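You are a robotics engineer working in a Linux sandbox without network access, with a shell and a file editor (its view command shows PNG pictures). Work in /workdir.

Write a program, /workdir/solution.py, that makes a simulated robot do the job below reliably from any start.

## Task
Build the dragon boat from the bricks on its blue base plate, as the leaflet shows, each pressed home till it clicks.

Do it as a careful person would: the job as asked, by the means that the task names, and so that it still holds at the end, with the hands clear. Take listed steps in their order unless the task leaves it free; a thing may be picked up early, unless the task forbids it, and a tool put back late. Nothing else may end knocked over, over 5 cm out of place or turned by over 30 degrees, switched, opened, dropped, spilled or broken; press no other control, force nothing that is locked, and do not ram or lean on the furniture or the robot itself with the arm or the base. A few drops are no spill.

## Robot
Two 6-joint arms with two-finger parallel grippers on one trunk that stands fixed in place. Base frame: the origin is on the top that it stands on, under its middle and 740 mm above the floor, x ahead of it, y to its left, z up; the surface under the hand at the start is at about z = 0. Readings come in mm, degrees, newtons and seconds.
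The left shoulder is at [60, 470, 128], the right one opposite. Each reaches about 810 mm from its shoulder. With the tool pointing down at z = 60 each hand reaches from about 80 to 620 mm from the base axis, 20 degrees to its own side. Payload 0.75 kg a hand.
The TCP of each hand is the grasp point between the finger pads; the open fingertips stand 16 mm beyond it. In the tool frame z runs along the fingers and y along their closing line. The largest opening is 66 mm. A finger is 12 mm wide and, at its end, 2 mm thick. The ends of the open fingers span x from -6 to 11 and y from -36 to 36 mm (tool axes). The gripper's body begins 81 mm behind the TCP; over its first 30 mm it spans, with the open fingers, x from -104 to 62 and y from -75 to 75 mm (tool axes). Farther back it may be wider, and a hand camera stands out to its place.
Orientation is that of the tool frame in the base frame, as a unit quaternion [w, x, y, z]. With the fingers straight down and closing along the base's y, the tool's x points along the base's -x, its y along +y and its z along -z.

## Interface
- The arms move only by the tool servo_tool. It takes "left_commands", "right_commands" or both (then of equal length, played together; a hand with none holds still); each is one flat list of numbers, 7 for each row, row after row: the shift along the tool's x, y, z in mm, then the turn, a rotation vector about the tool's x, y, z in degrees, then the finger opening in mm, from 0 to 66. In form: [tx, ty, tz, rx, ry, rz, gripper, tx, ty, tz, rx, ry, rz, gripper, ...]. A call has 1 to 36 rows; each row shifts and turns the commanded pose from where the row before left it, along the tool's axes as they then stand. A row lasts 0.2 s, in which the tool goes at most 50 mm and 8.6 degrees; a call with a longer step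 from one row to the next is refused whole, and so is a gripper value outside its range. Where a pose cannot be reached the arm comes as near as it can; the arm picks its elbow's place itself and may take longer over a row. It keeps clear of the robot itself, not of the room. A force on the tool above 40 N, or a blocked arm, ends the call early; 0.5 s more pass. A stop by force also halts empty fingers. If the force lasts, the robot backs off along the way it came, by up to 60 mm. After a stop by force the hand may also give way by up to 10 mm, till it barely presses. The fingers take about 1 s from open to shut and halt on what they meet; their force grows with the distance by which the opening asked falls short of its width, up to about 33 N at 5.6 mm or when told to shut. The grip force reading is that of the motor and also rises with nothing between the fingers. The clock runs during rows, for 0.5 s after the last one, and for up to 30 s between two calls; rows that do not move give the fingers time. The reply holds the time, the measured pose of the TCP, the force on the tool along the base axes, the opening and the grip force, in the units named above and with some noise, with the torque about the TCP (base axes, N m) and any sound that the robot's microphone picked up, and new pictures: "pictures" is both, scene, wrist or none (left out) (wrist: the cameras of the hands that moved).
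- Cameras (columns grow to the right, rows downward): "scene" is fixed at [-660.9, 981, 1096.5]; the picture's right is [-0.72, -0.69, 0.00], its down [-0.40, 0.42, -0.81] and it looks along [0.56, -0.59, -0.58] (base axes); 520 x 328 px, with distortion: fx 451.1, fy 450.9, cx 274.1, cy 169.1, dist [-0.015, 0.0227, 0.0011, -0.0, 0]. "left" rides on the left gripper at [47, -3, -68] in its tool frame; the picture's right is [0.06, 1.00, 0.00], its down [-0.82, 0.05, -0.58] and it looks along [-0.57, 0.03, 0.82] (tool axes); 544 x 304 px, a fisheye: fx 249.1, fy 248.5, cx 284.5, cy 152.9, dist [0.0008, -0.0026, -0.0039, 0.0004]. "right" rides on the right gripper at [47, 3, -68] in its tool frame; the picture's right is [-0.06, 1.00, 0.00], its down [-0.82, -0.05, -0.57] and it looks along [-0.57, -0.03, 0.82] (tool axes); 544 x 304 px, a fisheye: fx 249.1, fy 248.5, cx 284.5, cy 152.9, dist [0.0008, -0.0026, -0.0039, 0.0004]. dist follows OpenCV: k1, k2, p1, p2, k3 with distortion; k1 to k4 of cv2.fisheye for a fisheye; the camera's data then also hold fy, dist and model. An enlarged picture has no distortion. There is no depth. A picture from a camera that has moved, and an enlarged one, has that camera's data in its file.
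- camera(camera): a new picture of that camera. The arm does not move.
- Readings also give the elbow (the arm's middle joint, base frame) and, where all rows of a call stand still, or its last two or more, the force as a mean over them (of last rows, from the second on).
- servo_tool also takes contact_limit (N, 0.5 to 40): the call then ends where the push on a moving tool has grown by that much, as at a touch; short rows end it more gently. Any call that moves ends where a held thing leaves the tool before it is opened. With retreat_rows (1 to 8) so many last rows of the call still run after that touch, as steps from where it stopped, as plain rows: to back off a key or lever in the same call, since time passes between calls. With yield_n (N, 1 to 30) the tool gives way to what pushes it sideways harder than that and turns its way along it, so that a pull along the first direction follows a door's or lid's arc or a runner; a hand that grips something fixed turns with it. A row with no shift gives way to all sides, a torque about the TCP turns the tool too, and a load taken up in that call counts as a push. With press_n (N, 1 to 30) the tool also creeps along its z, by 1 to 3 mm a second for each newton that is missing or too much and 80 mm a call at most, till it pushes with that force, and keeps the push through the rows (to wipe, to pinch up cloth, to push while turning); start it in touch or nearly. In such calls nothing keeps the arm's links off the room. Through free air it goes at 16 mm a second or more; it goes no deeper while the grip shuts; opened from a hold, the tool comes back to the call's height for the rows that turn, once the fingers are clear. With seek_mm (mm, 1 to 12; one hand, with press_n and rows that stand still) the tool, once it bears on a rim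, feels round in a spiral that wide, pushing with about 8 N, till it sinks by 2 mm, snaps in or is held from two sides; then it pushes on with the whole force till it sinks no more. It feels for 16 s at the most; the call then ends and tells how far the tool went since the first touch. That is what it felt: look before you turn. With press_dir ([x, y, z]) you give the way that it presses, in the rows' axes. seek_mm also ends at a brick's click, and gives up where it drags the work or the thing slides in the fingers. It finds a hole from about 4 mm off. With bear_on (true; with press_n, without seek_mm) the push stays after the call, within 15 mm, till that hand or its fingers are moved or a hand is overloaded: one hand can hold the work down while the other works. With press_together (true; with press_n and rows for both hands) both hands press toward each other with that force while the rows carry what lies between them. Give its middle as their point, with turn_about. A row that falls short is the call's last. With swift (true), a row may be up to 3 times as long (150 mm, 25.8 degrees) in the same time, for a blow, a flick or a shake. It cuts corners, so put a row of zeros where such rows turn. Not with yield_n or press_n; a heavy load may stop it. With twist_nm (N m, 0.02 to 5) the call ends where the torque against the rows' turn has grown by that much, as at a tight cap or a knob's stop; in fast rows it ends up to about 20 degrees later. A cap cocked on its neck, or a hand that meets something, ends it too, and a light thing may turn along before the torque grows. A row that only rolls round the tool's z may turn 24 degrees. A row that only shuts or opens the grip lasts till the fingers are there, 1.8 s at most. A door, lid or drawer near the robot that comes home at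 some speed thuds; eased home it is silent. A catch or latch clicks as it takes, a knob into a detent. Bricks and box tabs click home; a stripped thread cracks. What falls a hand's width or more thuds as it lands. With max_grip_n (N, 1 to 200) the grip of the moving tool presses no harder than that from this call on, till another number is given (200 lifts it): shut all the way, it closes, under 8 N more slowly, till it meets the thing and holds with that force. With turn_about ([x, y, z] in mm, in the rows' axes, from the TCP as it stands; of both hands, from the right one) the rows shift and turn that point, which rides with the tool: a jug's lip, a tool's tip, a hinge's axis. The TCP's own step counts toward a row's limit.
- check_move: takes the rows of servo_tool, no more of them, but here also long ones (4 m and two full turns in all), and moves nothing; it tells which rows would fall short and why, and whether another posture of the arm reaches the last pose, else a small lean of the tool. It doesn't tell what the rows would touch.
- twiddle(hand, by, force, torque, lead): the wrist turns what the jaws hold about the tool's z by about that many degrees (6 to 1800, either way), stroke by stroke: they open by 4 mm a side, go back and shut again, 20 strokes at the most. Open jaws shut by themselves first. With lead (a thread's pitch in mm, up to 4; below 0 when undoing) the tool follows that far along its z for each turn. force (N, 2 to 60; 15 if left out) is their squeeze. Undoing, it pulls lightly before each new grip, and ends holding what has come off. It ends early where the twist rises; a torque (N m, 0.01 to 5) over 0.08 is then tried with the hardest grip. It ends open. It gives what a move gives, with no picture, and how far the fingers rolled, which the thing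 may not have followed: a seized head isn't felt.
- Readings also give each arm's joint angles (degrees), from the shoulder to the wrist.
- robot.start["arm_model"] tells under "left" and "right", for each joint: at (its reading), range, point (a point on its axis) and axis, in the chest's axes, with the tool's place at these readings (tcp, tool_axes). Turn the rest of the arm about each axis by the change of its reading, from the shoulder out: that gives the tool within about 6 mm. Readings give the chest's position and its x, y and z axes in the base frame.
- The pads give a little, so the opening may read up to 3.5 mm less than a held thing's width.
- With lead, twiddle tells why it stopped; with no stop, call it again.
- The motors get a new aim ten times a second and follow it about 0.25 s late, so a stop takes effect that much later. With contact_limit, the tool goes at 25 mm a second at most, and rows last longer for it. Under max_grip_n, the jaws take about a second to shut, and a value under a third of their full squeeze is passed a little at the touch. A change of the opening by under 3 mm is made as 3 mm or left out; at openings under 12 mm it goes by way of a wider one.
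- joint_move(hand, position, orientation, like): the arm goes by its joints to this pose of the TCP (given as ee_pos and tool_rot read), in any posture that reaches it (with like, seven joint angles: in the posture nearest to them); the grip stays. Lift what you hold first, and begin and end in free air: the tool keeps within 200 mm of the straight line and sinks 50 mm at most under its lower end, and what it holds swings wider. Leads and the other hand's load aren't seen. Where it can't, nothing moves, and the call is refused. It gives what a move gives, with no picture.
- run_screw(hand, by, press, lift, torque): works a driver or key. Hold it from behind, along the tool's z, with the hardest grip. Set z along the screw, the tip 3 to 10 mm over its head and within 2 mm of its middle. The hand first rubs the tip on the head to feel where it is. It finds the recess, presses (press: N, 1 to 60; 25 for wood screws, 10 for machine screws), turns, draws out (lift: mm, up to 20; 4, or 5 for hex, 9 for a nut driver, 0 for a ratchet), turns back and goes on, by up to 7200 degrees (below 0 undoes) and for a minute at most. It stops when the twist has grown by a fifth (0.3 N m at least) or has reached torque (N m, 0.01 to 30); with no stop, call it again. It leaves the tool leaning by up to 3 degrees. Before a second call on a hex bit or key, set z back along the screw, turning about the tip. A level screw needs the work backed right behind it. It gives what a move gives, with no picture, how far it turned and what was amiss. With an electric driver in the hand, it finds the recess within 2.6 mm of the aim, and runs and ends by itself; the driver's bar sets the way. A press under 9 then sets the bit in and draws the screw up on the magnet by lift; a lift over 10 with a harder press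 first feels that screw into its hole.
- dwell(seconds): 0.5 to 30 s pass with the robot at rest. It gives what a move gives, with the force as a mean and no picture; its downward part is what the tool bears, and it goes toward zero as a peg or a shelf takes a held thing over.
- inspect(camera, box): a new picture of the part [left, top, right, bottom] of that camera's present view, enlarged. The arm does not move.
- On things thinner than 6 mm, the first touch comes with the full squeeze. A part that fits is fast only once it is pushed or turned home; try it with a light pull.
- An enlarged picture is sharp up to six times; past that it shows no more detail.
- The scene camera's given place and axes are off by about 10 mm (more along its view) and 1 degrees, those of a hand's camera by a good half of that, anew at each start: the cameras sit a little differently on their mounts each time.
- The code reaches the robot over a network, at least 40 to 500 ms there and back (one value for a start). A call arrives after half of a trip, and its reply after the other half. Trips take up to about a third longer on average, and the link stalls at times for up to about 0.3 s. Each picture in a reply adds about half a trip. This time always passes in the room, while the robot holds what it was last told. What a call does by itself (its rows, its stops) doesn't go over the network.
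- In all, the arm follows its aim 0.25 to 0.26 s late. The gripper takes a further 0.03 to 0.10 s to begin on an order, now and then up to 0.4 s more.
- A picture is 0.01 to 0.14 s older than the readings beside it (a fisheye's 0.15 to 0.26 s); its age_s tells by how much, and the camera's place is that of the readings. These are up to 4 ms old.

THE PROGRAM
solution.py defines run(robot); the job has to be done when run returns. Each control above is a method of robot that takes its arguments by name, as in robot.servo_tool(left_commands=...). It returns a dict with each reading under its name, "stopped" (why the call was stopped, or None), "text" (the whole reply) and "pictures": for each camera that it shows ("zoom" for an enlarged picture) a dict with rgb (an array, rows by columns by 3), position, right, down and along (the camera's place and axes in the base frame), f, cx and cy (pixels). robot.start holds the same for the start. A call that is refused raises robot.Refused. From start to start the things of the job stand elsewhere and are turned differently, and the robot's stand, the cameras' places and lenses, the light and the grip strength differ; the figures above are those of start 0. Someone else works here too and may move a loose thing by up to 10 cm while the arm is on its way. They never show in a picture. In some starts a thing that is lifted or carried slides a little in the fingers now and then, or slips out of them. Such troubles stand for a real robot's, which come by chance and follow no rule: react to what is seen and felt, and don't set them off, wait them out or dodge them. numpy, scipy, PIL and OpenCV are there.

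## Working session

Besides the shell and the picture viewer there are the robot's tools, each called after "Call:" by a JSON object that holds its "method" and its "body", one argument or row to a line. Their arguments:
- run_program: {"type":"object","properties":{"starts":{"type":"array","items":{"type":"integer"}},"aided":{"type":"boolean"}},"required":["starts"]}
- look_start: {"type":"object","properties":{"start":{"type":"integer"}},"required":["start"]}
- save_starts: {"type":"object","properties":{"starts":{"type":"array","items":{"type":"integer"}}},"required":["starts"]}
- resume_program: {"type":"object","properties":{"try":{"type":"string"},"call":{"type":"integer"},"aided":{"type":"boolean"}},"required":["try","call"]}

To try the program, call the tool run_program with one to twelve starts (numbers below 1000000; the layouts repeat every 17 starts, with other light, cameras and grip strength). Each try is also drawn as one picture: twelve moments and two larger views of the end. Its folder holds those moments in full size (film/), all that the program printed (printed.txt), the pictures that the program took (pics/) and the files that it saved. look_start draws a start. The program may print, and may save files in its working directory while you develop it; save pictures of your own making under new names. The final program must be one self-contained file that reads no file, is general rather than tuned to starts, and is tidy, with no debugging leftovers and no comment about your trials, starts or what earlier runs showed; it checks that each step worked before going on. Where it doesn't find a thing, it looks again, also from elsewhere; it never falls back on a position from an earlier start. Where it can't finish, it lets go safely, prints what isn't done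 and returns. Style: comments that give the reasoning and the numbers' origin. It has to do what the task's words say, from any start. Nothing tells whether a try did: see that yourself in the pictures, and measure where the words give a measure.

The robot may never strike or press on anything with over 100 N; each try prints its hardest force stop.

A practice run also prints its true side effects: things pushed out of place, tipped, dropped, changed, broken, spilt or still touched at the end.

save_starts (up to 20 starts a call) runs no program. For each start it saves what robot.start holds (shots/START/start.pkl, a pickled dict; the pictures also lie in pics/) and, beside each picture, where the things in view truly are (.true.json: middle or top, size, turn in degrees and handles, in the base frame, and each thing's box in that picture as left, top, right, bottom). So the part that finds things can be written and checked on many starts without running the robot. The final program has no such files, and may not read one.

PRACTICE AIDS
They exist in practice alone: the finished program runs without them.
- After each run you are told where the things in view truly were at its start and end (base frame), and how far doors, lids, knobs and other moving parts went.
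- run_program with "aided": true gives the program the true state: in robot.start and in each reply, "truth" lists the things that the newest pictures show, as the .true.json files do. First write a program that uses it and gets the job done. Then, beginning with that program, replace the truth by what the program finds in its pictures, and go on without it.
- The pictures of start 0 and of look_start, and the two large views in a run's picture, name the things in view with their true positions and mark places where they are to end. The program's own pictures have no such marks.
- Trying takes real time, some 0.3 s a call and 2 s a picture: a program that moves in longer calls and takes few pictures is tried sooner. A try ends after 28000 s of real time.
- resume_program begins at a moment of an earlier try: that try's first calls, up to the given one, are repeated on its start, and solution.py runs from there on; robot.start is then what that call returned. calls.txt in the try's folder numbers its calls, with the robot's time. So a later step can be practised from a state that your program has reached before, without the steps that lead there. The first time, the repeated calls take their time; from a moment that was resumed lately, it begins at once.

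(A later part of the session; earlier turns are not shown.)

```bash
cd /workdir; cat dev/src/10_geom* dev/src/20_shapes*
```

```text
import copy
import itertools

import cv2
import numpy as np
from scipy.optimize import least_squares
from scipy.spatial.transform import Rotation


# ---------------------------------------------------------------- rigid poses
# A pose is a 4x4 matrix; lengths are mm, and angles degrees unless said otherwise.

def pose(rotation=np.eye(3), position=(0, 0, 0)):
    T = np.eye(4)
    T[:3, :3], T[:3, 3] = rotation, position
    return T


def shift(x=0.0, y=0.0, z=0.0):
    return pose(position=(x, y, z))


def turn(x=0.0, y=0.0, z=0.0):
    return pose(Rotation.from_rotvec([x, y, z], degrees=True).as_matrix())


def nudge(v):
    """The pose of a six-vector: shift, then rotation vector."""
    return shift(*v[:3]) @ turn(*v[3:])


def six(T):
    """The six-vector of a pose."""
    return np.r_[T[:3, 3], Rotation.from_matrix(T[:3, :3]).as_rotvec(degrees=True)]


def inverse(T):
    return pose(T[:3, :3].T, -T[:3, :3].T @ T[:3, 3])


def apply(T, points):
    return np.asarray(points, float) @ T[:3, :3].T + T[:3, 3]


def unit(v):
    return v / (np.linalg.norm(v, axis=-1, keepdims=True) + 1e-12)


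def norm(v):
    return np.linalg.norm(v, axis=-1)


def wrap(angle):
    return (angle + 180) % 360 - 180


def heading(T):
    return np.degrees(np.arctan2(T[1, 0], T[0, 0]))


def lean(T):
    """Angle between a pose's z and the vertical."""
    return np.degrees(np.arccos(np.clip(T[2, 2], -1, 1)))


def flat(x, y, z, yaw):
    return shift(x, y, z) @ turn(z=yaw)


def off_by(T, goal):
    """How far a pose is from its goal. A degree counts as a millimetre, as it moves the end of a long
    brick nearly that much; height matters less."""
    return norm(six(inverse(goal) @ T) * [1, 1, 0.6, 1, 1, 1])
# ---------------------------------------------------------------- bricks
# Sizes as measured in enlarged hand-camera pictures.
PITCH, BRICK_H, PLATE_H = 16.0, 19.25, 6.45
STUD_H, STUD_R, HOLE_R = 4.3, 4.62, 2.93
SEAM = 0.25         # each wall stands this much inside the stud grid
SLOPE_LIP = 6.5     # height of a sloped brick's low end
SIDEWAYS = ((1, 0, 0), (-1, 0, 0), (0, 1, 0), (0, -1, 0))
RING = np.array([turn(z=angle)[:3, 0] for angle in np.arange(14) * 360 / 14])     # points round a unit circle


class Shape:
    """Convex solids and studs, with points along all the edges that a picture may show.

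    Each edge point has a direction and the normals of its two faces. Points on a stud's
    rim also have `bright`, the way to the rim's lit top, which is lighter than the hole
    and than the stud's wall; on other edges it is zero.
    """
    FIELDS = ('points', 'along', 'face_a', 'face_b', 'bright')

    def __init__(self):
        self.solids, self.studs, self.corners = [], np.zeros((0, 3)), np.zeros((0, 3))
        for field in self.FIELDS:
            setattr(self, field, np.zeros((0, 3)))

    def add_points(self, *columns):
        for field, column in zip(self.FIELDS, columns):
            setattr(self, field, np.vstack([getattr(self, field), np.broadcast_to(column, columns[0].shape)]))

    def add_edge(self, a, b, face_a, face_b):
        count = max(1, int(norm(b - a) / 2.5))
        share = (np.arange(count)[:, None] + 0.5) / count
        self.add_points(a + share * (b - a), unit(b - a), face_a, face_b, np.zeros(3))

    def add_prism(self, outline, sweep):
        """The solid that a convex outline sweeps out."""
        outline, sweep = np.array(outline, float), np.array(sweep, float)
        axis, ahead = unit(sweep), np.roll(outline, -1, axis=0)
        walls = unit(np.cross(ahead - outline, axis))
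        walls *= np.sign((outline[0] - outline.mean(0)) @ walls[0])
        for a, b, wall, before in zip(outline, ahead, walls, np.roll(walls, 1, axis=0)):
            self.add_edge(a, b, wall, -axis)
            self.add_edge(a + sweep, b + sweep, wall, axis)
            self.add_edge(a, a + sweep, wall, before)
        normals = np.vstack([walls, -axis, axis])
        anchors = np.vstack([outline, outline[0], outline[0] + sweep])
        self.solids.append((normals, (normals * anchors).sum(1)))
        self.corners = np.vstack([self.corners, outline, outline + sweep])

    def add_stud(self, top, may_topple):
        out, up = RING, np.array([0.0, 0, 1])
        self.add_points(top + HOLE_R * out, np.cross(up, out), up, up, out)
        self.add_points(top + STUD_R * out, np.cross(up, out), up, up, -out)
        if may_topple:
            # Seen from the side or from behind, the rounded rim is an outline; these normals face only such views.
            self.add_points(top + (STUD_R - 0.4) * out - 0.2 * up, np.cross(up, out), unit(out - 1.5 * up), -up, 0 * up)
        self.studs = np.vstack([self.studs, top])

    def add(self, other, T):
        R = T[:3, :3]
        self.add_points(apply(T, other.points), *(getattr(other, f) @ R.T for f in self.FIELDS[1:]))
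        self.solids += [(n @ R.T, d + n @ R.T @ T[:3, 3]) for n, d in other.solids]
        self.studs = np.vstack([self.studs, apply(T, other.studs)])
        self.corners = np.vstack([self.corners, apply(T, other.corners)])
        return self

    @property
    def extremes(self):
        """Points whose hull takes in the whole shape, with its studs."""
        return np.vstack([self.corners, *(self.studs + STUD_R * np.array(way) for way in SIDEWAYS)])

    @property
    def outline(self):
        """The edge points, less those on the studs' tops."""
        return self.points[~self.bright.any(1)]

    def holds(self, point):
        """Whether the point lies in one of the solids."""
        return any(np.all(normals @ point < offsets + 2 * SEAM) for normals, offsets in self.solids)

    def hides(self, points, eye):
        """Which of the points (in this shape's frame) it hides from the eye."""
        hidden = np.zeros(len(points), bool)
        rays = eye - points
        for normals, offsets in self.solids:
            # Shrunk by 0.15 mm, so that a solid does not hide its own edges.
            room, rate = offsets - 0.15 - points @ normals.T, rays @ normals.T
            cross = room / np.where(np.abs(rate) < 1e-9, 1e-9, rate)
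            enter = np.where(rate < 0, cross, 0).max(1)
            leave = np.where(rate >= 0, cross, 1).min(1)
            hidden |= np.maximum(enter, 0) < np.minimum(leave, 1)
        if len(self.studs):
            rays = unit(rays)
            to_stud = self.studs - [0, 0, STUD_H / 2] - points[:, None]
            depth = np.einsum('psk,pk->ps', to_stud, rays)
            near = (to_stud ** 2).sum(2) - depth ** 2 < (STUD_R + 0.6) ** 2
            hidden |= (near & (depth > 0) & (to_stud[..., 2] > -STUD_H / 2 + 0.5)).any(1)
        return hidden


class Kind(Shape):
    """One sort of part. Its origin is the middle of its underside; x runs along its columns.

    A sloped brick has its studs in the first column and falls off toward +x.
    """

    def __init__(self, name, colour, columns, rows=2, height=BRICK_H, form='box'):
        super().__init__()
        self.name, self.colour, self.columns, self.form, self.height = name, colour, columns, form, height
        self.half = np.array([columns, rows]) * PITCH / 2 - SEAM
        x, y = self.half
        if form == 'round':
            angle = np.linspace(0, 2 * np.pi, 24, endpoint=False)
            corners = np.c_[np.cos(angle), np.sin(angle), 0 * angle] * x / np.cos(angle[1] / 2)
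            self.add_prism(corners, (0, 0, height))
        else:
            top = [(x, SLOPE_LIP), (PITCH - SEAM - x, height)] if form == 'slope' else [(x, height)]
            self.add_prism([(a, -y, z) for a, z in [(-x, 0), (x, 0), *top, (-x, height)]], (0, 2 * y, 0))
        for i, j in itertools.product(range(1 if form == 'slope' else columns), range(rows)):
            top = np.array([(i - (columns - 1) / 2) * PITCH, (j - (rows - 1) / 2) * PITCH, height + STUD_H])
            self.add_stud(top, may_topple=rows == 2)
        # The turns about z that leave it looking the same.
        self.turns = (0,) if form == 'slope' else (0, 90, 180, 270) if columns == rows else (0, 180)


class Part:
    """A part with its pose: in the base frame while it lies loose, in the tool frame while it is held.
    `doubts` counts the pictures in a row that did not show it so in the hand."""

    def __init__(self, kind, T):
        self.kind, self.T, self.doubts = kind, T, 0

    @property
    def middle(self):
        return apply(self.T, [0, 0, self.kind.height / 2])

    def clashes(self, other):
        """Whether the two take up the same room, and so are one brick. The slimmest is 16 mm wide."""
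        return norm(self.middle - other.middle) < 14 or any(
            a.kind.holds(apply(inverse(a.T), b.middle)) for a, b in ((self, other), (other, self)))


BASE = Kind('blue base plate', 'blue', 14, 6, PLATE_H)
RED4, RED3, RED2 = (Kind(f'red 2x{n} brick', 'red', n) for n in (4, 3, 2))
YELLOW = Kind('yellow 2x4 brick', 'yellow', 4)
BROWN = Kind('brown 2x6 plate', 'brown', 6, height=PLATE_H)
GREEN = Kind('green 2x2 brick', 'green', 2)
WHITE = Kind('white 2x2 brick', 'white', 2)
ROUND = Kind('beige round brick', 'beige', 2, form='round')
SLOPE2, SLOPE3 = (Kind(f'green 2x{n} slope', 'green', n, form='slope') for n in (2, 3))
ORANGE = Kind('orange 1x2 brick', 'orange', 1)
KINDS = (RED4, RED3, RED2, YELLOW, BROWN, GREEN, WHITE, ROUND, SLOPE2, SLOPE3, ORANGE)

# The leaflet's steps 2 to 9: each brick with the first of the plate's 14 columns that it covers.
# All stand on the two middle rows, but the brown oars lie crosswise. The head is at +x.
LEAFLET = ((RED4, 2), (RED2, 6), (RED4, 8),
           (YELLOW, 1), (YELLOW, 5), (YELLOW, 9),
           (BROWN, 4), (BROWN, 7),
           (GREEN, 1), (WHITE, 4), (WHITE, 7), (GREEN, 11),
           (SLOPE2, 1), (ROUND, 4), (ROUND, 7), (GREEN, 11),
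           (ORANGE, 1), (RED3, 11),
           (SLOPE3, 11),
           (ORANGE, 11))


def leaflet_slots():
    """Each brick with its pose in the plate's frame."""
    tops, slots = np.full(BASE.columns, PLATE_H), []
    for kind, first in LEAFLET:
        width, yaw = (2, 90) if kind is BROWN else (kind.columns, 0)
        level = tops[first:first + width].max()
        tops[first:first + width] = level + kind.height
        slots.append((kind, flat((first + (width - BASE.columns) / 2) * PITCH, 0, level, yaw)))
    return slots
```

```bash
cd /workdir; cat dev/src/30_vision* dev/src/35_recognise* dev/src/36_toppled*
```

```text
# ---------------------------------------------------------------- pictures

def camera_pose(shot):
    u, _, vt = np.linalg.svd(np.stack([shot['right'], shot['down'], shot['along']], 1))
    return pose(u @ vt, shot['position'])


class Picture:
    """An enlarged (pinhole) picture. `eye` is the camera's pose in the base frame."""

    def __init__(self, shot):
        self.rgb, self.f = shot['rgb'], shot['f']
        self.centre = np.array([shot['cx'], shot['cy']])
        self.eye = camera_pose(shot)
        # Channel 3 is the brightness. Edges are weighed against these levels, so that they are as
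        # strong in the hand's shadow as in full light; the added floor keeps dark grain down.
        rgb = cv2.GaussianBlur(self.rgb.astype(np.float32), (0, 0), 0.6)
        self.levels = np.dstack([rgb + 40, rgb.sum(2) + 60])
        self.free = np.zeros(self.rgb.shape[:2], np.uint8)
        self.free[3:-3, 3:-3] = 1

    def project(self, points):
        """Pixels of points given in the camera's frame."""
        return points[..., :2] / np.maximum(points[..., 2:], 1e-3) * self.f + self.centre

    def pixels(self, points):
        """Pixels of points given in the base frame."""
        return self.project(apply(inverse(self.eye), points))

    def on_level(self, pixels, height):
        """Where the pixels' rays meet a level plane; very flat rays are cut short."""
        rays = unit(np.c_[(np.asarray(pixels) - self.centre) / self.f, np.ones(len(pixels))] @ self.eye[:3, :3].T)
        return self.eye[:3, 3] + rays * (height - self.eye[2, 3]) / np.minimum(rays[:, 2:], -0.5)

    def cover(self, points):
        """Marks what a convex thing (points in the camera's frame) covers as not free."""
        hull = cv2.convexHull(np.clip(self.project(points), -9000, 9000).astype(np.int32))
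        self.free = cv2.fillConvexPoly(self.free.copy(), hull, 0)
        cv2.polylines(self.free, [hull], True, 0, 7)

    def shows(self, points):
        return (self.sample(self.free, self.project(points), cv2.INTER_NEAREST) > 0) & (points[..., 2] > 10)

    @staticmethod
    def sample(image, pixels, how=cv2.INTER_LINEAR):
        shape, pixels = pixels.shape[:-1], pixels.reshape(-1, 2).astype(np.float32)
        count, width = len(pixels), 1024     # cv2.remap limits each side of its maps
        pixels = np.vstack([pixels, np.zeros((width - count % width, 2), np.float32)]).reshape(-1, width, 2)
        values = cv2.remap(image, pixels, None, how, borderMode=cv2.BORDER_REPLICATE).reshape(-1, *image.shape[2:])
        return values[:count].reshape(*shape, *image.shape[2:])


def visible_edges(picture, shape, T):
    """Indices of the edge points that show when the shape is at T in the camera's frame."""
    eye = inverse(T)[:3, 3]
    index = np.flatnonzero(picture.shows(apply(T, shape.points)))
    rays = unit(eye - shape.points[index])
    a, b = shape.face_a[index], shape.face_b[index]
    facing_a, facing_b = (a * rays).sum(1), (b * rays).sum(1)
    rim = shape.bright[index].any(1)
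    blunt = ((a * b).sum(1) > 0.95) & (np.minimum(facing_a, facing_b) > 0)
    index = index[np.where(rim, facing_a > 0.3, (np.maximum(facing_a, facing_b) > 0.1) & ~blunt)]
    return index[~shape.hides(shape.points[index], eye)]


def find_edges(picture, shape, T, index, reach):
    """Looks across each edge point, `reach` mm either way, for the edge in the picture.

    Returns the points in the camera's frame, the edges' normals in the picture, how far
    along them the edge was found (pixels) and how strong it is (0 to 1).
    """
    points = apply(T, shape.points[index])
    pixels = picture.project(points)

    def pixel_step(directions):
        return picture.project(points + 0.1 * directions[index] @ T[:3, :3].T) - pixels

    along = unit(pixel_step(shape.along))
    across = along[:, ::-1] * [1, -1]
    side = np.sign((pixel_step(shape.bright) * across).sum(1)) * shape.bright[index].any(1)
    span = max(1.5, reach * picture.f / np.median(points[:, 2]))
    steps = np.arange(-int(2 * span) - 3, int(2 * span) + 4) / 2
    line = pixels[:, None] + steps[:, None] * across[:, None]
    profile = sum(picture.sample(picture.levels, line + k * along[:, None]) for k in (-1, 0, 1)) / 3
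    slope = (profile[:, 4:] - profile[:, :-4]) / 2 / profile.mean(1, keepdims=True)
    steps = steps[2:-2]
    strength = np.where(side[:, None] != 0, slope[..., 3] * side[:, None], norm(slope[..., :3]) / 1.7)
    left, middle, right = strength[:, :-2], strength[:, 1:-1], strength[:, 2:]
    # Of several edges in reach, a strong and near one wins.
    merit = np.where((middle >= left) & (middle > right) & (middle > 0), middle, 0)
    merit = merit / (merit + 0.03) * np.exp(-0.7 * (steps[1:-1] / span) ** 2)
    rows, best = np.arange(len(index)), merit.argmax(1)
    l, m, r = left[rows, best], middle[rows, best], right[rows, best]
    offset = steps[1:-1][best] + np.clip(0.25 * (r - l) / (2 * m - l - r + 1e-9), -0.25, 0.25)
    return points, across, offset, np.where(merit[rows, best] > 0, m ** 2 / (m ** 2 + 0.012 ** 2), 0)


def fit(picture, shape, T, spread, reaches=(2.5, 1.5, 1.0, 0.7, 0.5), prior=None):
    """Moves the shape from T (camera's frame) until its edges lie on those of the picture.

    `spread` says how far it may be from `prior` (T if none), in mm and degrees along its
    own axes. Returns the pose and the share of its visible edge points that found an edge.
    """
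    prior = T if prior is None else prior
    stiffness = np.diag(1 / np.asarray(spread, float) ** 2)
    index = visible_edges(picture, shape, T)
    for number, reach in enumerate(reaches):
        if number == 2:
            index = visible_edges(picture, shape, T)
        if len(index) < 12:
            return T, 0.0
        points, across, offset, strength = find_edges(picture, shape, T, index, reach)
        # Rows: how far (mm, across the line of sight) each edge moves with the six-vector.
        pull = np.c_[across, -(across * points[:, :2]).sum(1) / points[:, 2]] @ T[:3, :3]
        rows = np.c_[pull, np.radians(np.cross(shape.points[index], pull))]
        gap = offset * points[:, 2] / picture.f
        step, off_prior = np.zeros(6), six(inverse(prior) @ T)
        for width in (reach, reach / 2, reach / 3, reach / 3):
            # Neighbouring points err together, so each counts as good to 0.3 mm only.
            weight = strength / (1 + ((gap - rows @ step) / width) ** 2) ** 2 / 0.3 ** 2
            step = np.linalg.solve(rows.T @ (rows * weight[:, None]) + stiffness,
                                   rows.T @ (weight * gap) - stiffness @ off_prior)
        T = T @ nudge(step)
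    near = np.abs(gap - rows @ step) < np.maximum(0.3, 0.7 * points[:, 2] / picture.f)
    return T, float(np.mean(strength * near))




# ---------------------------------------------------------------- recognising parts
MAT = 9.0       # height of the mat's top


def stud_marks(picture, height):
    """Points of a level plane where the picture shows a stud's rim: light between a darker hole and wall."""
    scale, size = 2.0, len(picture.rgb) - 1     # pixels a mm in the view from straight above
    border = picture.on_level([(u, v) for u in (0, size / 2, size) for v in (0, size / 2, size)], height)[:, :2]
    low, high = border.min(0), border.max(0)
    plane = np.array([[1 / scale, 0, low[0]], [0, 1 / scale, low[1]], [0, 0, height], [0, 0, 1]])
    lens = np.array([[picture.f, 0, picture.centre[0]], [0, picture.f, picture.centre[1]], [0, 0, 1]])
    above = cv2.warpPerspective(np.log(picture.levels[..., 3]), lens @ inverse(picture.eye)[:3] @ plane,
                                tuple(int(v) for v in (high - low) * scale), borderMode=cv2.BORDER_REPLICATE,
                                flags=cv2.INTER_LINEAR | cv2.WARP_INVERSE_MAP)
    slopes = [cv2.Sobel(above, cv2.CV_32F, *order) * scale / 8 for order in ((1, 0), (0, 1))]
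    steepness = np.hypot(*slopes) + 0.05
    y, x = np.mgrid[-12:13, -12:13] / scale
    radius = np.hypot(x, y) + 1e-9
    inner, outer = (np.exp(-0.5 * ((radius - r) / 0.4) ** 2) for r in (HOLE_R, STUD_R))
    ring = (inner / inner.sum() - outer / outer.sum()) / 2
    score = sum(cv2.filter2D(slope / steepness, -1, ring * along / radius) for slope, along in zip(slopes, (x, y)))
    v, u = np.nonzero((score == cv2.dilate(score, np.ones((27, 27)))) & (score > 0.35))
    marks = np.c_[low + np.c_[u, v] / scale, np.full(len(u), height)]
    return marks[picture.shows(apply(inverse(picture.eye), marks))]


# Ranges of hue (degrees), saturation and value. They overlap, for the light varies; shape decides.
COLOURS = {'red': ((-25, 13), (0.45, 1), (0.15, 2)), 'orange': ((13, 37), (0.4, 1), (0.5, 2)),
           'brown': ((12, 37), (0.3, 1), (0.1, 0.7)), 'yellow': ((33, 65), (0.38, 1), (0.4, 2)),
           'beige': ((20, 100), (0.08, 0.5), (0.45, 2)), 'white': ((-60, 300), (0, 0.22), (0.5, 2)),
           'green': ((95, 170), (0.3, 1), (0.08, 2)), 'blue': ((195, 250), (0.4, 1), (0.1, 2)),
           'grey': ((-60, 300), (0, 0.22), (0.15, 2))}


def has_colour(rgb, name):
    """Which of the RGB values may be of that colour; the lamps' warm cast is taken out first."""
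    hsv = cv2.cvtColor((rgb / [275, 255, 235]).astype(np.float32).reshape(1, -1, 3), cv2.COLOR_RGB2HSV)[0]
    hsv[:, 0] = (hsv[:, 0] + 60) % 360 - 60
    low, high = np.array(COLOURS[name]).T
    return np.all((hsv >= low) & (hsv <= high), axis=1).reshape(rgb.shape[:-1])


def stud_grids(marks):
    """Groups marks that stand on one grid. Yields each group as {(column, row): index}."""
    left = set(range(len(marks)))
    gaps = norm(marks[:, None] - marks)
    for a, b in sorted(np.argwhere(np.abs(gaps - PITCH) < 3), key=lambda pair: abs(gaps[tuple(pair)] - PITCH)):
        if a not in left or b not in left:
            continue
        step = (marks[b] - marks[a])[:2]
        grid, todo = {(0, 0): a}, [(0, 0)]
        left.remove(a)
        while todo:
            i, j = todo.pop()
            for di, dj in ((1, 0), (-1, 0), (0, 1), (0, -1)):
                misses = norm(marks[:, :2] - marks[grid[i, j], :2] - di * step - dj * step[::-1] * [-1, 1])
                best = misses.argmin()
                if misses[best] < 4.5 and best in left and (i + di, j + dj) not in grid:
                    grid[i + di, j + dj] = best
                    left.remove(best)
                    todo.append((i + di, j + dj))
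        yield grid


def matches(kind, grid):
    """The ways to lay a kind's studs on a grid of marks, as (studs, indices of their marks)."""
    cells = np.round((kind.studs[:, :2] - kind.studs[0, :2]) / PITCH).astype(int)
    ways = []
    for quarter in range(4 // len(kind.turns)):
        turned = np.round(cells @ turn(z=90 * quarter)[:2, :2].T).astype(int)
        for offset in {tuple(np.array(mark) - cell) for mark in grid for cell in turned}:
            ways.append([(n, grid[key]) for n, key in enumerate(map(tuple, turned + offset)) if key in grid])
    most = max(map(len, ways))
    if most < max(2, len(cells) / 2, len(grid) / 3 + 0.1):    # glare may hide half of the studs
        return []
    return [(kind.studs[[n for n, _ in way]], [index for _, index in way]) for way in ways if len(way) == most]


def pose_from_studs(picture, studs, pixels, floor):
    """The pose (base frame) of a part at about the height `floor` whose studs show at those pixels."""
    seen = picture.on_level(pixels, floor + studs[0, 2])
    a, b = ((p - p.mean(0)) @ [1, 1j, 0] for p in (studs, seen))
    level = shift(*seen.mean(0)) @ turn(z=np.angle((b * a.conj()).sum(), deg=True))
    studs, middle = studs - studs.mean(0), studs.mean(0)

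    def misses(v):      # a mark is good to 0.6 pixels; the part may stand 10 mm and 10 degrees off the level
        return np.r_[(picture.pixels(apply(level @ nudge(v), studs)) - pixels).ravel() / 0.6, v / 10]

    return level @ nudge(least_squares(misses, np.zeros(6)).x) @ shift(*-middle)


def fit_in_place(picture, shape, T, spread, **options):
    """`fit` for a pose in the base frame."""
    T, quality = fit(picture, shape, inverse(picture.eye) @ T, spread, **options)
    return picture.eye @ T, quality


def in_view(picture, kind, T):
    """The share of a part's outline that the picture takes in."""
    return picture.shows(apply(inverse(picture.eye) @ T, kind.outline)).mean()


def rim_colours(picture, marks):
    """The colours round each mark's rim."""
    return picture.sample(picture.rgb, picture.pixels(marks[:, None] + RING * (HOLE_R + STUD_R) / 2))


def recognise(picture, kinds, floor=MAT, known=np.zeros((0, 3))):
    """The upright parts of those kinds that the picture shows whole, as (kind, pose, quality).

    They are sought at about the height `floor`; the studs at the points `known` are passed over.
    """
    height = floor + np.mean([kind.studs[0, 2] for kind in kinds])
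    marks = stud_marks(picture, height)
    marks = marks[np.all(norm(marks[:, None] - picture.on_level(picture.pixels(known), height)) > 2.5, axis=1)]
    found = []
    for grid in stud_grids(marks):
        rgb = np.median(rim_colours(picture, marks[list(grid.values())]), (0, 1))
        tried = []
        for kind in kinds:
            for studs, indices in matches(kind, grid) if has_colour(rgb, kind.colour) else []:
                T = pose_from_studs(picture, studs, picture.pixels(marks[indices]), floor)
                T, quality = fit_in_place(picture, kind, T, (10, 10, 10, 10, 10, 10))
                # Studs left over speak against a kind: the end of a long brick fits a short one quite well.
                tried.append((quality - 0.3 * (1 - len(studs) / len(grid)), kind, T, quality))
        if tried:
            _, kind, T, quality = max(tried, key=lambda entry: entry[0])
            if quality > 0.5 and in_view(picture, kind, T) > (0.8 if kind is BASE else 0.93):
                found.append((kind, T, quality))
    return found


# ---------------------------------------------------------------- bricks that do not stand upright

def edge_map(picture):
    """The picture's edges as complex numbers: their strength (0 to 1), and twice the angle of their
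    normal, so that light-to-dark and dark-to-light are alike."""
    levels = np.log(picture.levels[..., :3])
    du, dv = (cv2.Sobel(levels, cv2.CV_32F, *order) / 8 for order in ((1, 0), (0, 1)))
    doubled = ((du + 1j * dv) ** 2).mean(2)
    return doubled / (np.abs(doubled) + 0.02 ** 2) * picture.free


def blur(values, sigma):
    return cv2.GaussianBlur(values.real, (0, 0), sigma) + 1j * cv2.GaussianBlur(values.imag, (0, 0), sigma)


def grown(mask, pixels):
    return cv2.dilate(mask.astype(np.uint8), np.ones((2 * pixels + 1,) * 2)) > 0


def outline_mask(picture, kind, T):
    """The pixels that a part at that pose (base frame) covers."""
    mask = np.zeros_like(picture.free)
    stud = np.vstack([RING * STUD_R, RING * STUD_R - [0, 0, STUD_H]])
    for points in (kind.corners, *(top + stud for top in kind.studs)):
        hull = cv2.convexHull(np.clip(picture.pixels(apply(T, points)), -9000, 9000).round().astype(np.int32))
        cv2.fillConvexPoly(mask, hull, 1)
    return mask > 0


def likeness(picture, mask, scale):
    """How much more (-1 to 1) each pixel's tint is like that within the mask than like any found round it,
    beyond a stud's height. `scale` is in pixels a mm."""
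    rgb = picture.levels[..., :3] - 30
    tint = rgb / rgb.sum(2, keepdims=True)
    around = tint[grown(mask, int(9 * scale)) & ~grown(mask, int(6 * scale))]
    own = norm(tint - np.median(tint[mask], 0))
    other = np.min([norm(tint - sample) for sample in around[::len(around) // 40 + 1]], 0)
    return (other - own) / (other + own + 0.03) * picture.free


def strays(edges, scale):
    """Pixels round which edges run in more than one direction, as a brick's do and a wood grain's or the
    mat's do not; the likeliest first. `scale` is in pixels a mm."""
    sigma = 9 * scale
    cornered = cv2.GaussianBlur(np.abs(edges), (0, 0), sigma) - np.abs(blur(edges, sigma))
    v, u = np.nonzero((cornered == cv2.dilate(cornered, np.ones((int(4 * sigma),) * 2))) & (cornered > 0.05))
    return np.c_[u, v][np.argsort(-cornered[v, u])]


def sides(kind, count=160):
    """Attitudes that turn each side of a part toward -z, about 16 degrees apart; like sides are left out."""
    steps = np.arange(count) + 0.5
    polar, azimuth = np.degrees(np.arccos(1 - 2 * steps / count)), steps * 137.5 % 360   # a Fibonacci spiral
    return [turn(y=180 - p) @ turn(z=-a) for p, a in zip(polar, azimuth) if a < 360 / len(kind.turns)]


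def rough_poses(picture, kind, edges, point, count=24):
    """The poses (camera's frame) within 20 mm of a point at which the kind's edges meet most of those given."""
    sight = pose(Rotation.align_vectors([point], [[0, 0, 1]])[0].as_matrix(), point)
    scale, size = picture.f / point[2], len(edges)
    shifts = np.round(np.mgrid[-20:21:2, -20:21:2].reshape(2, -1).T * scale).astype(int)
    edges = np.pad(blur(edges, 1.1 * scale), size).ravel()
    rolls = np.array([turn(z=a) for a in range(0, 360, 10)])
    found = []
    for side in sides(kind):
        poses = sight @ rolls @ side @ shift(z=-kind.height / 2)
        index = visible_edges(picture, kind, poses[0])
        index = index[~kind.bright[index].any(1) | (index % 3 == 0)][::2]
        here, ahead = (picture.project(points @ poses[:, :3, :3].transpose(0, 2, 1) + poses[:, None, :3, 3])
                       for points in (kind.points[index], (kind.points + 0.1 * kind.along)[index]))
        cells = (np.clip(here, -size / 2, 1.5 * size).round().astype(int) + size) @ [1, 3 * size]
        normals = -(unit(ahead - here) @ [1, -1j]) ** 2
        # An edge that is not there counts against a pose, or the side with most edges would always win.
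        scores = (edges[cells[:, None] + (shifts @ [1, 3 * size])[:, None]] @ normals[..., None])[..., 0].real
        scores -= 0.15 * len(index)
        for roll in np.argsort(-scores.max(1))[:3]:
            found.append((scores[roll].max(), shift(*shifts[scores[roll].argmax()] / scale) @ poses[roll]))
    return [T for _, T in sorted(found, key=lambda entry: -entry[0])[:count]]


def match_anyhow(picture, kinds, edges, colour, points):
    """The likeliest part of those kinds that lies in any attitude near one of the points, and its quality.
    `colour` marks the pixels that may be its own."""
    found = []
    for kind, point in itertools.product(kinds, points):
        for T in rough_poses(picture, kind, edges, apply(inverse(picture.eye), point)):
            T, quality = fit(picture, kind, T, (10,) * 6, (2.5, 2, 1.5, 1.0, 0.7, 0.5))
            # A wrong pose finds up to 45 % of its edges by chance; what it finds beyond that counts.
            merit, scale = (quality - 0.45) * len(visible_edges(picture, kind, T)), picture.f / T[2, 3]
            part = Part(kind, picture.eye @ T)
            if quality > 0.6 and in_view(picture, kind, part.T) > 0.9:
                mask = outline_mask(picture, kind, part.T)
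                if colour[mask].mean() > 0.5:
                    found.append((merit, part, quality, mask, scale))
    if not found:
        return None, 0
    # Edges alone hardly tell at which end the studs are; the area of its colour that a pose takes in does.
    *_, mask, scale = max(found, key=lambda entry: entry[0])
    own = likeness(picture, mask, scale)
    return max(found, key=lambda entry: entry[0] + 0.25 * own[entry[3]].sum() / scale ** 2)[1:3]
```

```bash
cd /workdir; cat dev/src/40_arm* dev/src/50_cal*
```

```text
# ---------------------------------------------------------------- the arms
# Link lengths are those of robot.start['arm_model']. The joints are, from the shoulder out:
# azimuth, shoulder, elbow, forearm roll, wrist pitch and tool roll.
UPPER_ARM, FOREARM, HAND = np.array([60.0, 0, 300]), 300.0, 199.6
DOWN = turn(y=180)      # fingers down, closing along y; the camera then looks toward +x
TIP = np.array([3.5, 0, 16])    # middle of the fingertips in the tool frame
PADS = 1.5      # the pads give, so that the opening reads this much less than a held brick's width
# Friction lets a joint rest this far to either side of its aim.
SLACK = np.array([0.2, 0.6, 0.35, 0.13, 0.1, 0.2])
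# N m for each degree between aim and reading, from the force readings during a push.
STIFFNESS = np.array([4.0, 4.5, 3.9, 1.5, 1.4, 1.0])
# N: enough to drop a brick onto its studs, and little enough to slide it there. The force
# reading shows the joints' friction on top of it.
TOUCH, FRICTION = 3.0, 3.0
# Parts of the camera's view to enlarge: far and wide, and close with the fingertips.
WIDE, CLOSE = [145, 0, 425, 10], [165, 0, 405, 190]


def finger_corners(opening, side, back):
    """Corners of a finger's cross-section `back` mm behind its tip, from its outline in pictures."""
    return np.array([[x, side * (opening / 2 + y), TIP[2] - back]
                     for x in (8.1 + 0.25 * back, -1.2 - 0.345 * back)
                     for y in (0.095 * back, 3.0 + 0.32 * back)])


def hand_points(opening):
    """Points on the hand's outside in the tool frame, from pictures that one hand took of the other."""
    points = [[x, side * (opening / 2 + y), TIP[2] - back] for side in (1, -1) for back in range(0, 64, 4)
              for x in np.linspace(-1.2 - 0.45 * back, 8.1 + 0.35 * back, 3) for y in (0.1 * back, 2.5 + 0.44 * back)]
    # The undersides of the fingers' rail, of the hand's camera and of the housing opposite it, each with
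    # 6 mm to spare; then the back of that housing, and the wrist.
    for x, y, z in (((-30, 25), 78, -66), ((25, 62), 15, -67), ((-115, -40), 33, -91),
                    ((-115, 62), 33, -140), ((-45, 45), 33, -200)):
        points += [[a, b, z] for a in np.linspace(*x, 5) for b in np.linspace(-y, y, y // 6 + 1)]
    return np.array(points)


def finger_outline(opening):
    """The edges that outline the two black fingers as their own camera sees them."""
    shape, to_camera = Shape(), unit(np.array([1.0, 0, -1]))
    for side in (1, -1):
        tip, root = finger_corners(opening, side, 0), finger_corners(opening, side, 40)
        for a, b, outside in ((tip[1], root[1], (1, 0, 1)), (tip[2], root[2], (0, -side, 0)),
                              (tip[0], tip[2], (0, -side, 0))):
            shape.add_points(np.linspace(a, b, 14)[1:-1], unit(b - a), to_camera, to_camera, outside)
    return shape


class Mishap(Exception):
    """Something did not go as planned; the step is begun again."""


class Link:
    """The robot's controls, and a count of the bricks that sit fast, going by what its microphone hears."""

    def __init__(self, robot):
        self.robot, self.fast = robot, 0

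    def call(self, control, **arguments):
        try:
            reply = getattr(self.robot, control)(**arguments)
        except self.robot.Refused as refusal:
            raise Mishap(f'a call was refused ({refusal})') from None
        # A sound is told in the first reply after it, whichever control that is.
        heard = ' '.join(line for line in reply['text'].splitlines() if line.startswith('heard'))
        self.fast += heard.count('click') - heard.count('pop')
        return reply


class Arm:
    """One arm with its gripper and camera. All poses are true ones: the readings corrected
    by `offsets` (errors of the joints' zeros), with the camera at `mount` in the tool frame."""

    def __init__(self, link, side):
        self.link, self.side, self.sign = link, side, 1 if side == 'left' else -1
        self.shoulder = np.array([60.0, 470.0 * self.sign, 128.0])
        self.offsets = np.zeros(6)
        self.note(link.robot.start)
        self.aim, self.grip, self.load, self.thrust = self.joints, 66.0, None, 0
        self.mount = self.finger_mount = inverse(self.tool) @ camera_pose(link.robot.start['pictures'][side])

    def forward(self, joints):
        upper = turn(z=joints[0]) @ turn(y=joints[1])
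        return (shift(*self.shoulder) @ upper @ shift(*UPPER_ARM) @ turn(y=joints[2]) @ shift(z=FOREARM)
                @ turn(z=joints[3]) @ turn(y=joints[4]) @ turn(z=joints[5]) @ shift(z=HAND))

    def backward(self, T):
        """Joint angles for a pose, elbow up; the arm is straight where that is out of reach."""
        wrist = T[:3, 3] - HAND * T[:3, 2] - self.shoulder
        far, upper, crook = norm(wrist), norm(UPPER_ARM), np.arctan2(UPPER_ARM[0], UPPER_ARM[2])
        rise = np.arccos(np.clip((upper ** 2 + far ** 2 - FOREARM ** 2) / (2 * upper * far), -1, 1))
        bend = np.arccos(np.clip((far ** 2 - upper ** 2 - FOREARM ** 2) / (2 * upper * FOREARM), -1, 1))
        arm = np.degrees([np.arctan2(wrist[1], wrist[0]), np.arctan2(norm(wrist[:2]), wrist[2]) - rise - crook,
                          bend + crook])
        M = inverse(turn(z=arm[0]) @ turn(y=arm[1] + arm[2])) @ T
        return np.r_[arm, np.degrees([np.arctan2(M[1, 2], M[0, 2]), np.arccos(M[2, 2]),
                                      np.arctan2(M[2, 1], -M[2, 0])])]

    def reaches(self, T, margin=4):
        """Whether the pose keeps that many degrees from the joints' ends, and from a straight elbow or wrist."""
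        joints = self.backward(T) - self.offsets
        return bool(np.all((joints - margin > [-175, -104, 18, -105, 8, -170])
                           & (joints + margin < [175, 70, 165, 105, 126, 170])))

    @property
    def tool(self):
        return self.forward(self.joints + self.offsets)

    @property
    def held(self):
        """The load's pose."""
        return self.tool @ self.load.T

    def note(self, reply):
        w, x, y, z = reply[self.side + '_tool_rot']
        self.joints = self.backward(pose(Rotation.from_quat([x, y, z, w]).as_matrix(), reply[self.side + '_ee_pos']))
        self.opening, self.force = reply[self.side + '_gripper_width'], np.array(reply[self.side + '_wrist_force'])

    def send(self, aims):
        """Plays the joint aims, one a row. Returns why the call was cut short, if it was."""
        # The first may lie more than a row from the last aim, if the arm has fallen short of that.
        aims = [*np.linspace(self.aim, aims[0], int(np.abs(aims[0] - self.aim).max() / 2.5) + 2)[1:], *aims[1:]]
        for first in range(0, len(aims), 36):
            batch = aims[first:first + 36]
            poses = [self.forward(aim) for aim in (self.aim, *batch)]
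            rows = [[*six(inverse(before) @ after), self.grip] for before, after in zip(poses, poses[1:])]
            reply = self.link.call('servo_tool', **{self.side + '_commands': np.ravel(rows).tolist()})
            self.note(reply)
            # After a stop the robot goes on from the measured pose.
            self.aim = self.joints if reply['stopped'] else batch[-1]
            if reply['stopped']:
                return reply['stopped']
        return None

    def line(self, start, goal, speed=150):
        """Poses along the straight way, one for each row, eased in and out; speed in mm/s."""
        change = self.backward(goal) - self.backward(start)
        spin = change[0] - change[5]    # the way round that keeps the tool roll within its range
        tilt = six(turn(z=-spin) @ pose(goal[:3, :3] @ start[:3, :3].T))[3:]
        way = goal[:3, 3] - start[:3, 3]
        # The middle rows are 1.3 times the mean, and must stay under the 8.6 degrees a row may turn.
        count = int(1.3 * max(norm(way) / (0.2 * speed), (abs(spin) + norm(tilt)) / 6.5)) + 1
        even = np.arange(1, count + 1) / count
        return [shift(*start[:3, 3] + s * way) @ turn(z=s * spin) @ turn(*s * tilt) @ pose(start[:3, :3])
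                for s in even - 0.3 * np.sin(2 * np.pi * even) / (2 * np.pi)]

    def lead(self, goal, speed):
        """Aims that lead each joint toward the goal by its slack, and the aims at which it would stay there."""
        path = np.array([self.backward(T) for T in self.line(self.tool, goal, speed)]) - self.offsets
        before, way, aims = self.joints, np.zeros(6), []
        moves = np.abs(path - before).max(0) > 0.03
        for joints, last in zip(path, [before, *path]):
            way = np.where(moves & (np.abs(joints - last) > 0.003), np.sign(joints - last), way)
            aims.append(np.where(moves, joints, before) + way * SLACK)
        return aims, np.where(moves, path[-1], before)

    def play(self, aims):
        stopped = self.send(aims)
        if stopped:
            raise Mishap(stopped)

    def stroke(self, goal, speed):
        """One straight move through free air."""
        before = self.joints
        aims, rest = self.lead(goal, speed)
        # The still rows let the arm catch up, and come to rest before a picture, which is 0.26 s old at worst.
        self.play(aims + [aims[-1]] * 3 + [rest] * 3)
        # A joint that ends a little off its place was aimed otherwise than reckoned: believe half of that.
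        self.aim = rest + 0.5 * np.clip(self.joints - rest, -0.6, 0.6) * (rest != before)

    def move(self, goal, speed=150, within=None):
        """Goes straight to the pose; with `within` (mm) it goes on correcting until it is that near."""
        for _ in range(8 if within else 1):
            self.stroke(goal, speed)
            if within and off_by(self.tool, goal) < within:
                break

    def gearing(self):
        """How the fingertips shift (mm) and turn (degrees) along the base's axes with a degree of each joint."""
        point, undo = apply(self.tool, TIP), inverse(self.tool)
        steps = [self.forward(self.joints + self.offsets + step) @ undo for step in 0.01 * np.eye(6)]
        return np.array([np.r_[apply(step, point) - point, six(step)[3:]] for step in steps]).T / 0.01

    def bend(self, force):
        """How far each joint's aim must be past its place for the hand to bear straight down with that force.

        Merely aiming lower would also shove sideways, by a third of the force, as the joints give unequally.
        """
        return -force * np.degrees(self.gearing()[2]) / 1000 / STIFFNESS

    def touch_down(self, goal):
        """Goes down to a pose in which the load meets the work, and leaves it bearing lightly."""
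        aims, _ = self.lead(goal, 15)
        self.play(aims + [aims[-1] + self.bend(TOUCH)] * 4)
        self.bear(TOUCH + FRICTION)

    def bearing_aim(self):
        """The aim that brings the downward force reading to `thrust`, or to at most 4 N more."""
        return self.aim + self.bend(np.clip(self.force[2], self.thrust, self.thrust + 4) - self.force[2])

    def bear(self, thrust):
        """Bears down with that force, as read, from now on."""
        self.thrust = thrust
        for _ in range(3):
            if self.force[2] < thrust - 1:
                self.play([self.bearing_aim()] * 2)

    def rub(self, way, yaw, afresh):
        """Draws a load that bears lightly by a level shift and turn, at 3 mm/s so that it has time to drop
        onto studs. Only the wrist moves: it has the least friction, and it does not upset the push."""
        change = np.r_[0, 0, 0, np.linalg.solve(self.gearing()[[0, 1, 5], 3:], [*way, yaw])]
        # A joint that has not followed keeps its lead, up to 0.8 degrees: 5 N is enough for a tower of bricks.
        lead = np.clip(0 if afresh else (self.aim - self.joints) * np.sign(change), SLACK, 0.8)
        start = np.r_[self.bearing_aim()[:3], self.joints[3:]] + np.sign(change) * lead
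        self.play(np.linspace(start, start + change, int(norm(way) / 0.6) + 2))

    def push(self, goal, force):
        """Presses straight down to a pose with about that force (N). Returns why it was cut short, if it was."""
        deep = self.backward(goal) - self.offsets + self.bend(force)
        deep[1] += SLACK[1]     # going down is nearly all the shoulder's work
        return self.send([*np.linspace(self.aim, deep, 6)[1:], *[deep] * 3])

    def ease(self):
        """Takes the push off without moving."""
        self.send([*np.linspace(self.aim, self.joints, 4)[1:], self.joints])

        self.grip = opening
        self.send([self.aim] * 5)

    def back_off(self, height=35):
        """Rises from a press, however deep that has left the aim; in free air aim and reading agree again."""
        start = self.forward(self.aim)
        self.send([self.backward(T) for T in self.line(start, shift(z=height) @ start, 50)])
        self.aim = self.joints

    def outward(self, point):
        """The heading from the shoulder to a point."""
        return np.degrees(np.arctan2(point[1] - self.shoulder[1], point[0] - self.shoulder[0]))

    def viewpoints(self, target, distance, yaw, tilt):
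        """Tool poses that put a point in the middle of the wide view, which lies 30 degrees off the
        lens's axis: the pose asked for, then others that lean out or in for want of reach."""
        hand = turn(z=yaw) @ DOWN @ turn(*tilt)
        hand = shift(*-apply(hand @ self.mount @ turn(x=30), [0, 0, distance])) @ hand
        for angle in (0, -10, 10, -20, 20, -30, -40):
            yield flat(*target, self.outward(target)) @ turn(y=angle) @ hand

    def look(self, box, past_fingers=True):
        picture = Picture(self.link.call('inspect', camera=self.side, box=box)['pictures']['zoom'])
        picture.eye = self.tool @ self.mount
        for side in (1, -1) if past_fingers else ():
            corners = np.vstack([finger_corners(self.opening, side, back) for back in (0, 60)])
            picture.cover(apply(inverse(self.mount), corners))
        if self.load:
            if box is CLOSE:
                self.load.doubts = 0 if self.track_load(picture) else self.load.doubts + 1
            picture.cover(apply(inverse(self.mount) @ self.load.T, self.load.kind.extremes))
        return picture

    def track_load(self, picture):
        """Finds how the load sits in the fingers now; it can slide and turn in the pads' plane only.
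        Returns whether it was found."""
        kind, before = self.load.kind, self.load.T
        axes = np.abs(before[:3, :3].T)
        spread = np.r_[axes @ [4, 0.4, 4], axes @ [0.6, 6, 5 if kind.form == 'round' else 0.6]]
        fits = []
        for slides in ([(0, 0, 0)] + [(3 * x, 3 * z, 0) for x, z, _ in SIDEWAYS] + [(0, 0, 5), (0, 0, -5)],
                       itertools.product(range(-12, 13, 4), range(-8, 13, 4), range(-30, 31, 10))):
            for x, z, pitch in slides:
                start = shift(*TIP + [x, 0, z]) @ turn(y=pitch) @ shift(*-TIP) @ before
                T, quality = fit(picture, kind, inverse(self.mount) @ start, spread, (1.8, 1.2, 0.8, 0.5))
                # Where two fit alike, it has not moved.
                fits.append((quality - 0.03 * min(norm(six(inverse(before) @ self.mount @ T)) / 3, 1), self.mount @ T))
            quality, T = max(fits, key=lambda entry: entry[0])
            if quality > 0.62:
                self.load.T = T
                return True
        return False


# ---------------------------------------------------------------- calibration

def find_fingers(arm):
    """Sets the camera's mount from where the open fingers show. Returns whether they were found."""
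    picture, outline = arm.look(CLOSE, past_fingers=False), finger_outline(arm.opening)
    given = inverse(arm.mount)
    # The mount may be a centimetre off, and twice that along the view: first seek the shift
    # with which it is darkest just inside the outline.
    guesses = np.mgrid[-17:18:1.2, -17:18:1.2, -30:31:2.5].reshape(3, -1).T
    light = np.log(picture.rgb.max(2) + np.float32(10))
    outside, inside = (picture.sample(light, picture.project(
        apply(given, outline.points + way * outline.bright) + guesses[:, None])) for way in (0.9, -0.9))
    guess = guesses[np.minimum(outside - inside, 0.6).mean(1).argmax()]
    T, quality = fit(picture, outline, shift(*guess) @ given, (3, 3, 3, 0.3, 0.3, 0.3), (1.5, 1, 0.7, 0.5))
    if quality > 0.7:
        arm.mount = arm.finger_mount = inverse(T)
    return quality > 0.7


def solve_arms(arms, series):
    """Finds the joints' zero errors and the cameras' tilts that make all sightings of the plate agree.

    Each series lists (arm, joint readings, plate in the camera's frame) while the plate lay still.
    Returns the plate's pose in the last series and the worst disagreement in mm.
    """
    guesses = [arm.forward(joints + arm.offsets) @ arm.mount @ seen for arm, joints, seen in (s[0] for s in series)]

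    def unpack(v):
        parts = dict(zip(arms, v[:24].reshape(2, 12)))
        mounts = {arm: shift(*TIP) @ nudge(p[6:]) @ shift(*-TIP) @ arm.finger_mount for arm, p in parts.items()}
        return parts, mounts, [T @ nudge(w) for T, w in zip(guesses, v[24:].reshape(-1, 6))]

    def misses(v):
        parts, mounts, plates = unpack(v)
        # A sighting is good to 0.4 mm and 0.15 degrees. The plate lies as level as that, unless it
        # hangs over the mat's edge: so a large tilt stops counting.
        gaps = [six(inverse(plate) @ arm.forward(joints + parts[arm][:6]) @ mounts[arm] @ seen)
                for plate, sightings in zip(plates, series) for arm, joints, seen in sightings]
        tilts = np.degrees([T[2, :2] for T in plates]).ravel() / 0.15
        return np.r_[(gaps / np.repeat([0.4, 0.15], 3)).ravel(), tilts / np.sqrt(1 + (tilts / 3) ** 2),
                     [(T[2, 3] - MAT) / 0.5 for T in plates], v[:24] / np.tile(np.repeat([3, 3, 0.5, 0.7], 3), 2)]

    start = np.r_[arms[0].offsets, np.zeros(6), arms[1].offsets, np.zeros(6 + 6 * len(series))]
    result = least_squares(misses, start)
    parts, mounts, plates = unpack(result.x)
    for arm in arms:
        arm.offsets, arm.mount = parts[arm][:6], mounts[arm]
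    return plates[-1], 0.4 * np.abs(result.fun[:6 * sum(map(len, series))]).max()
```

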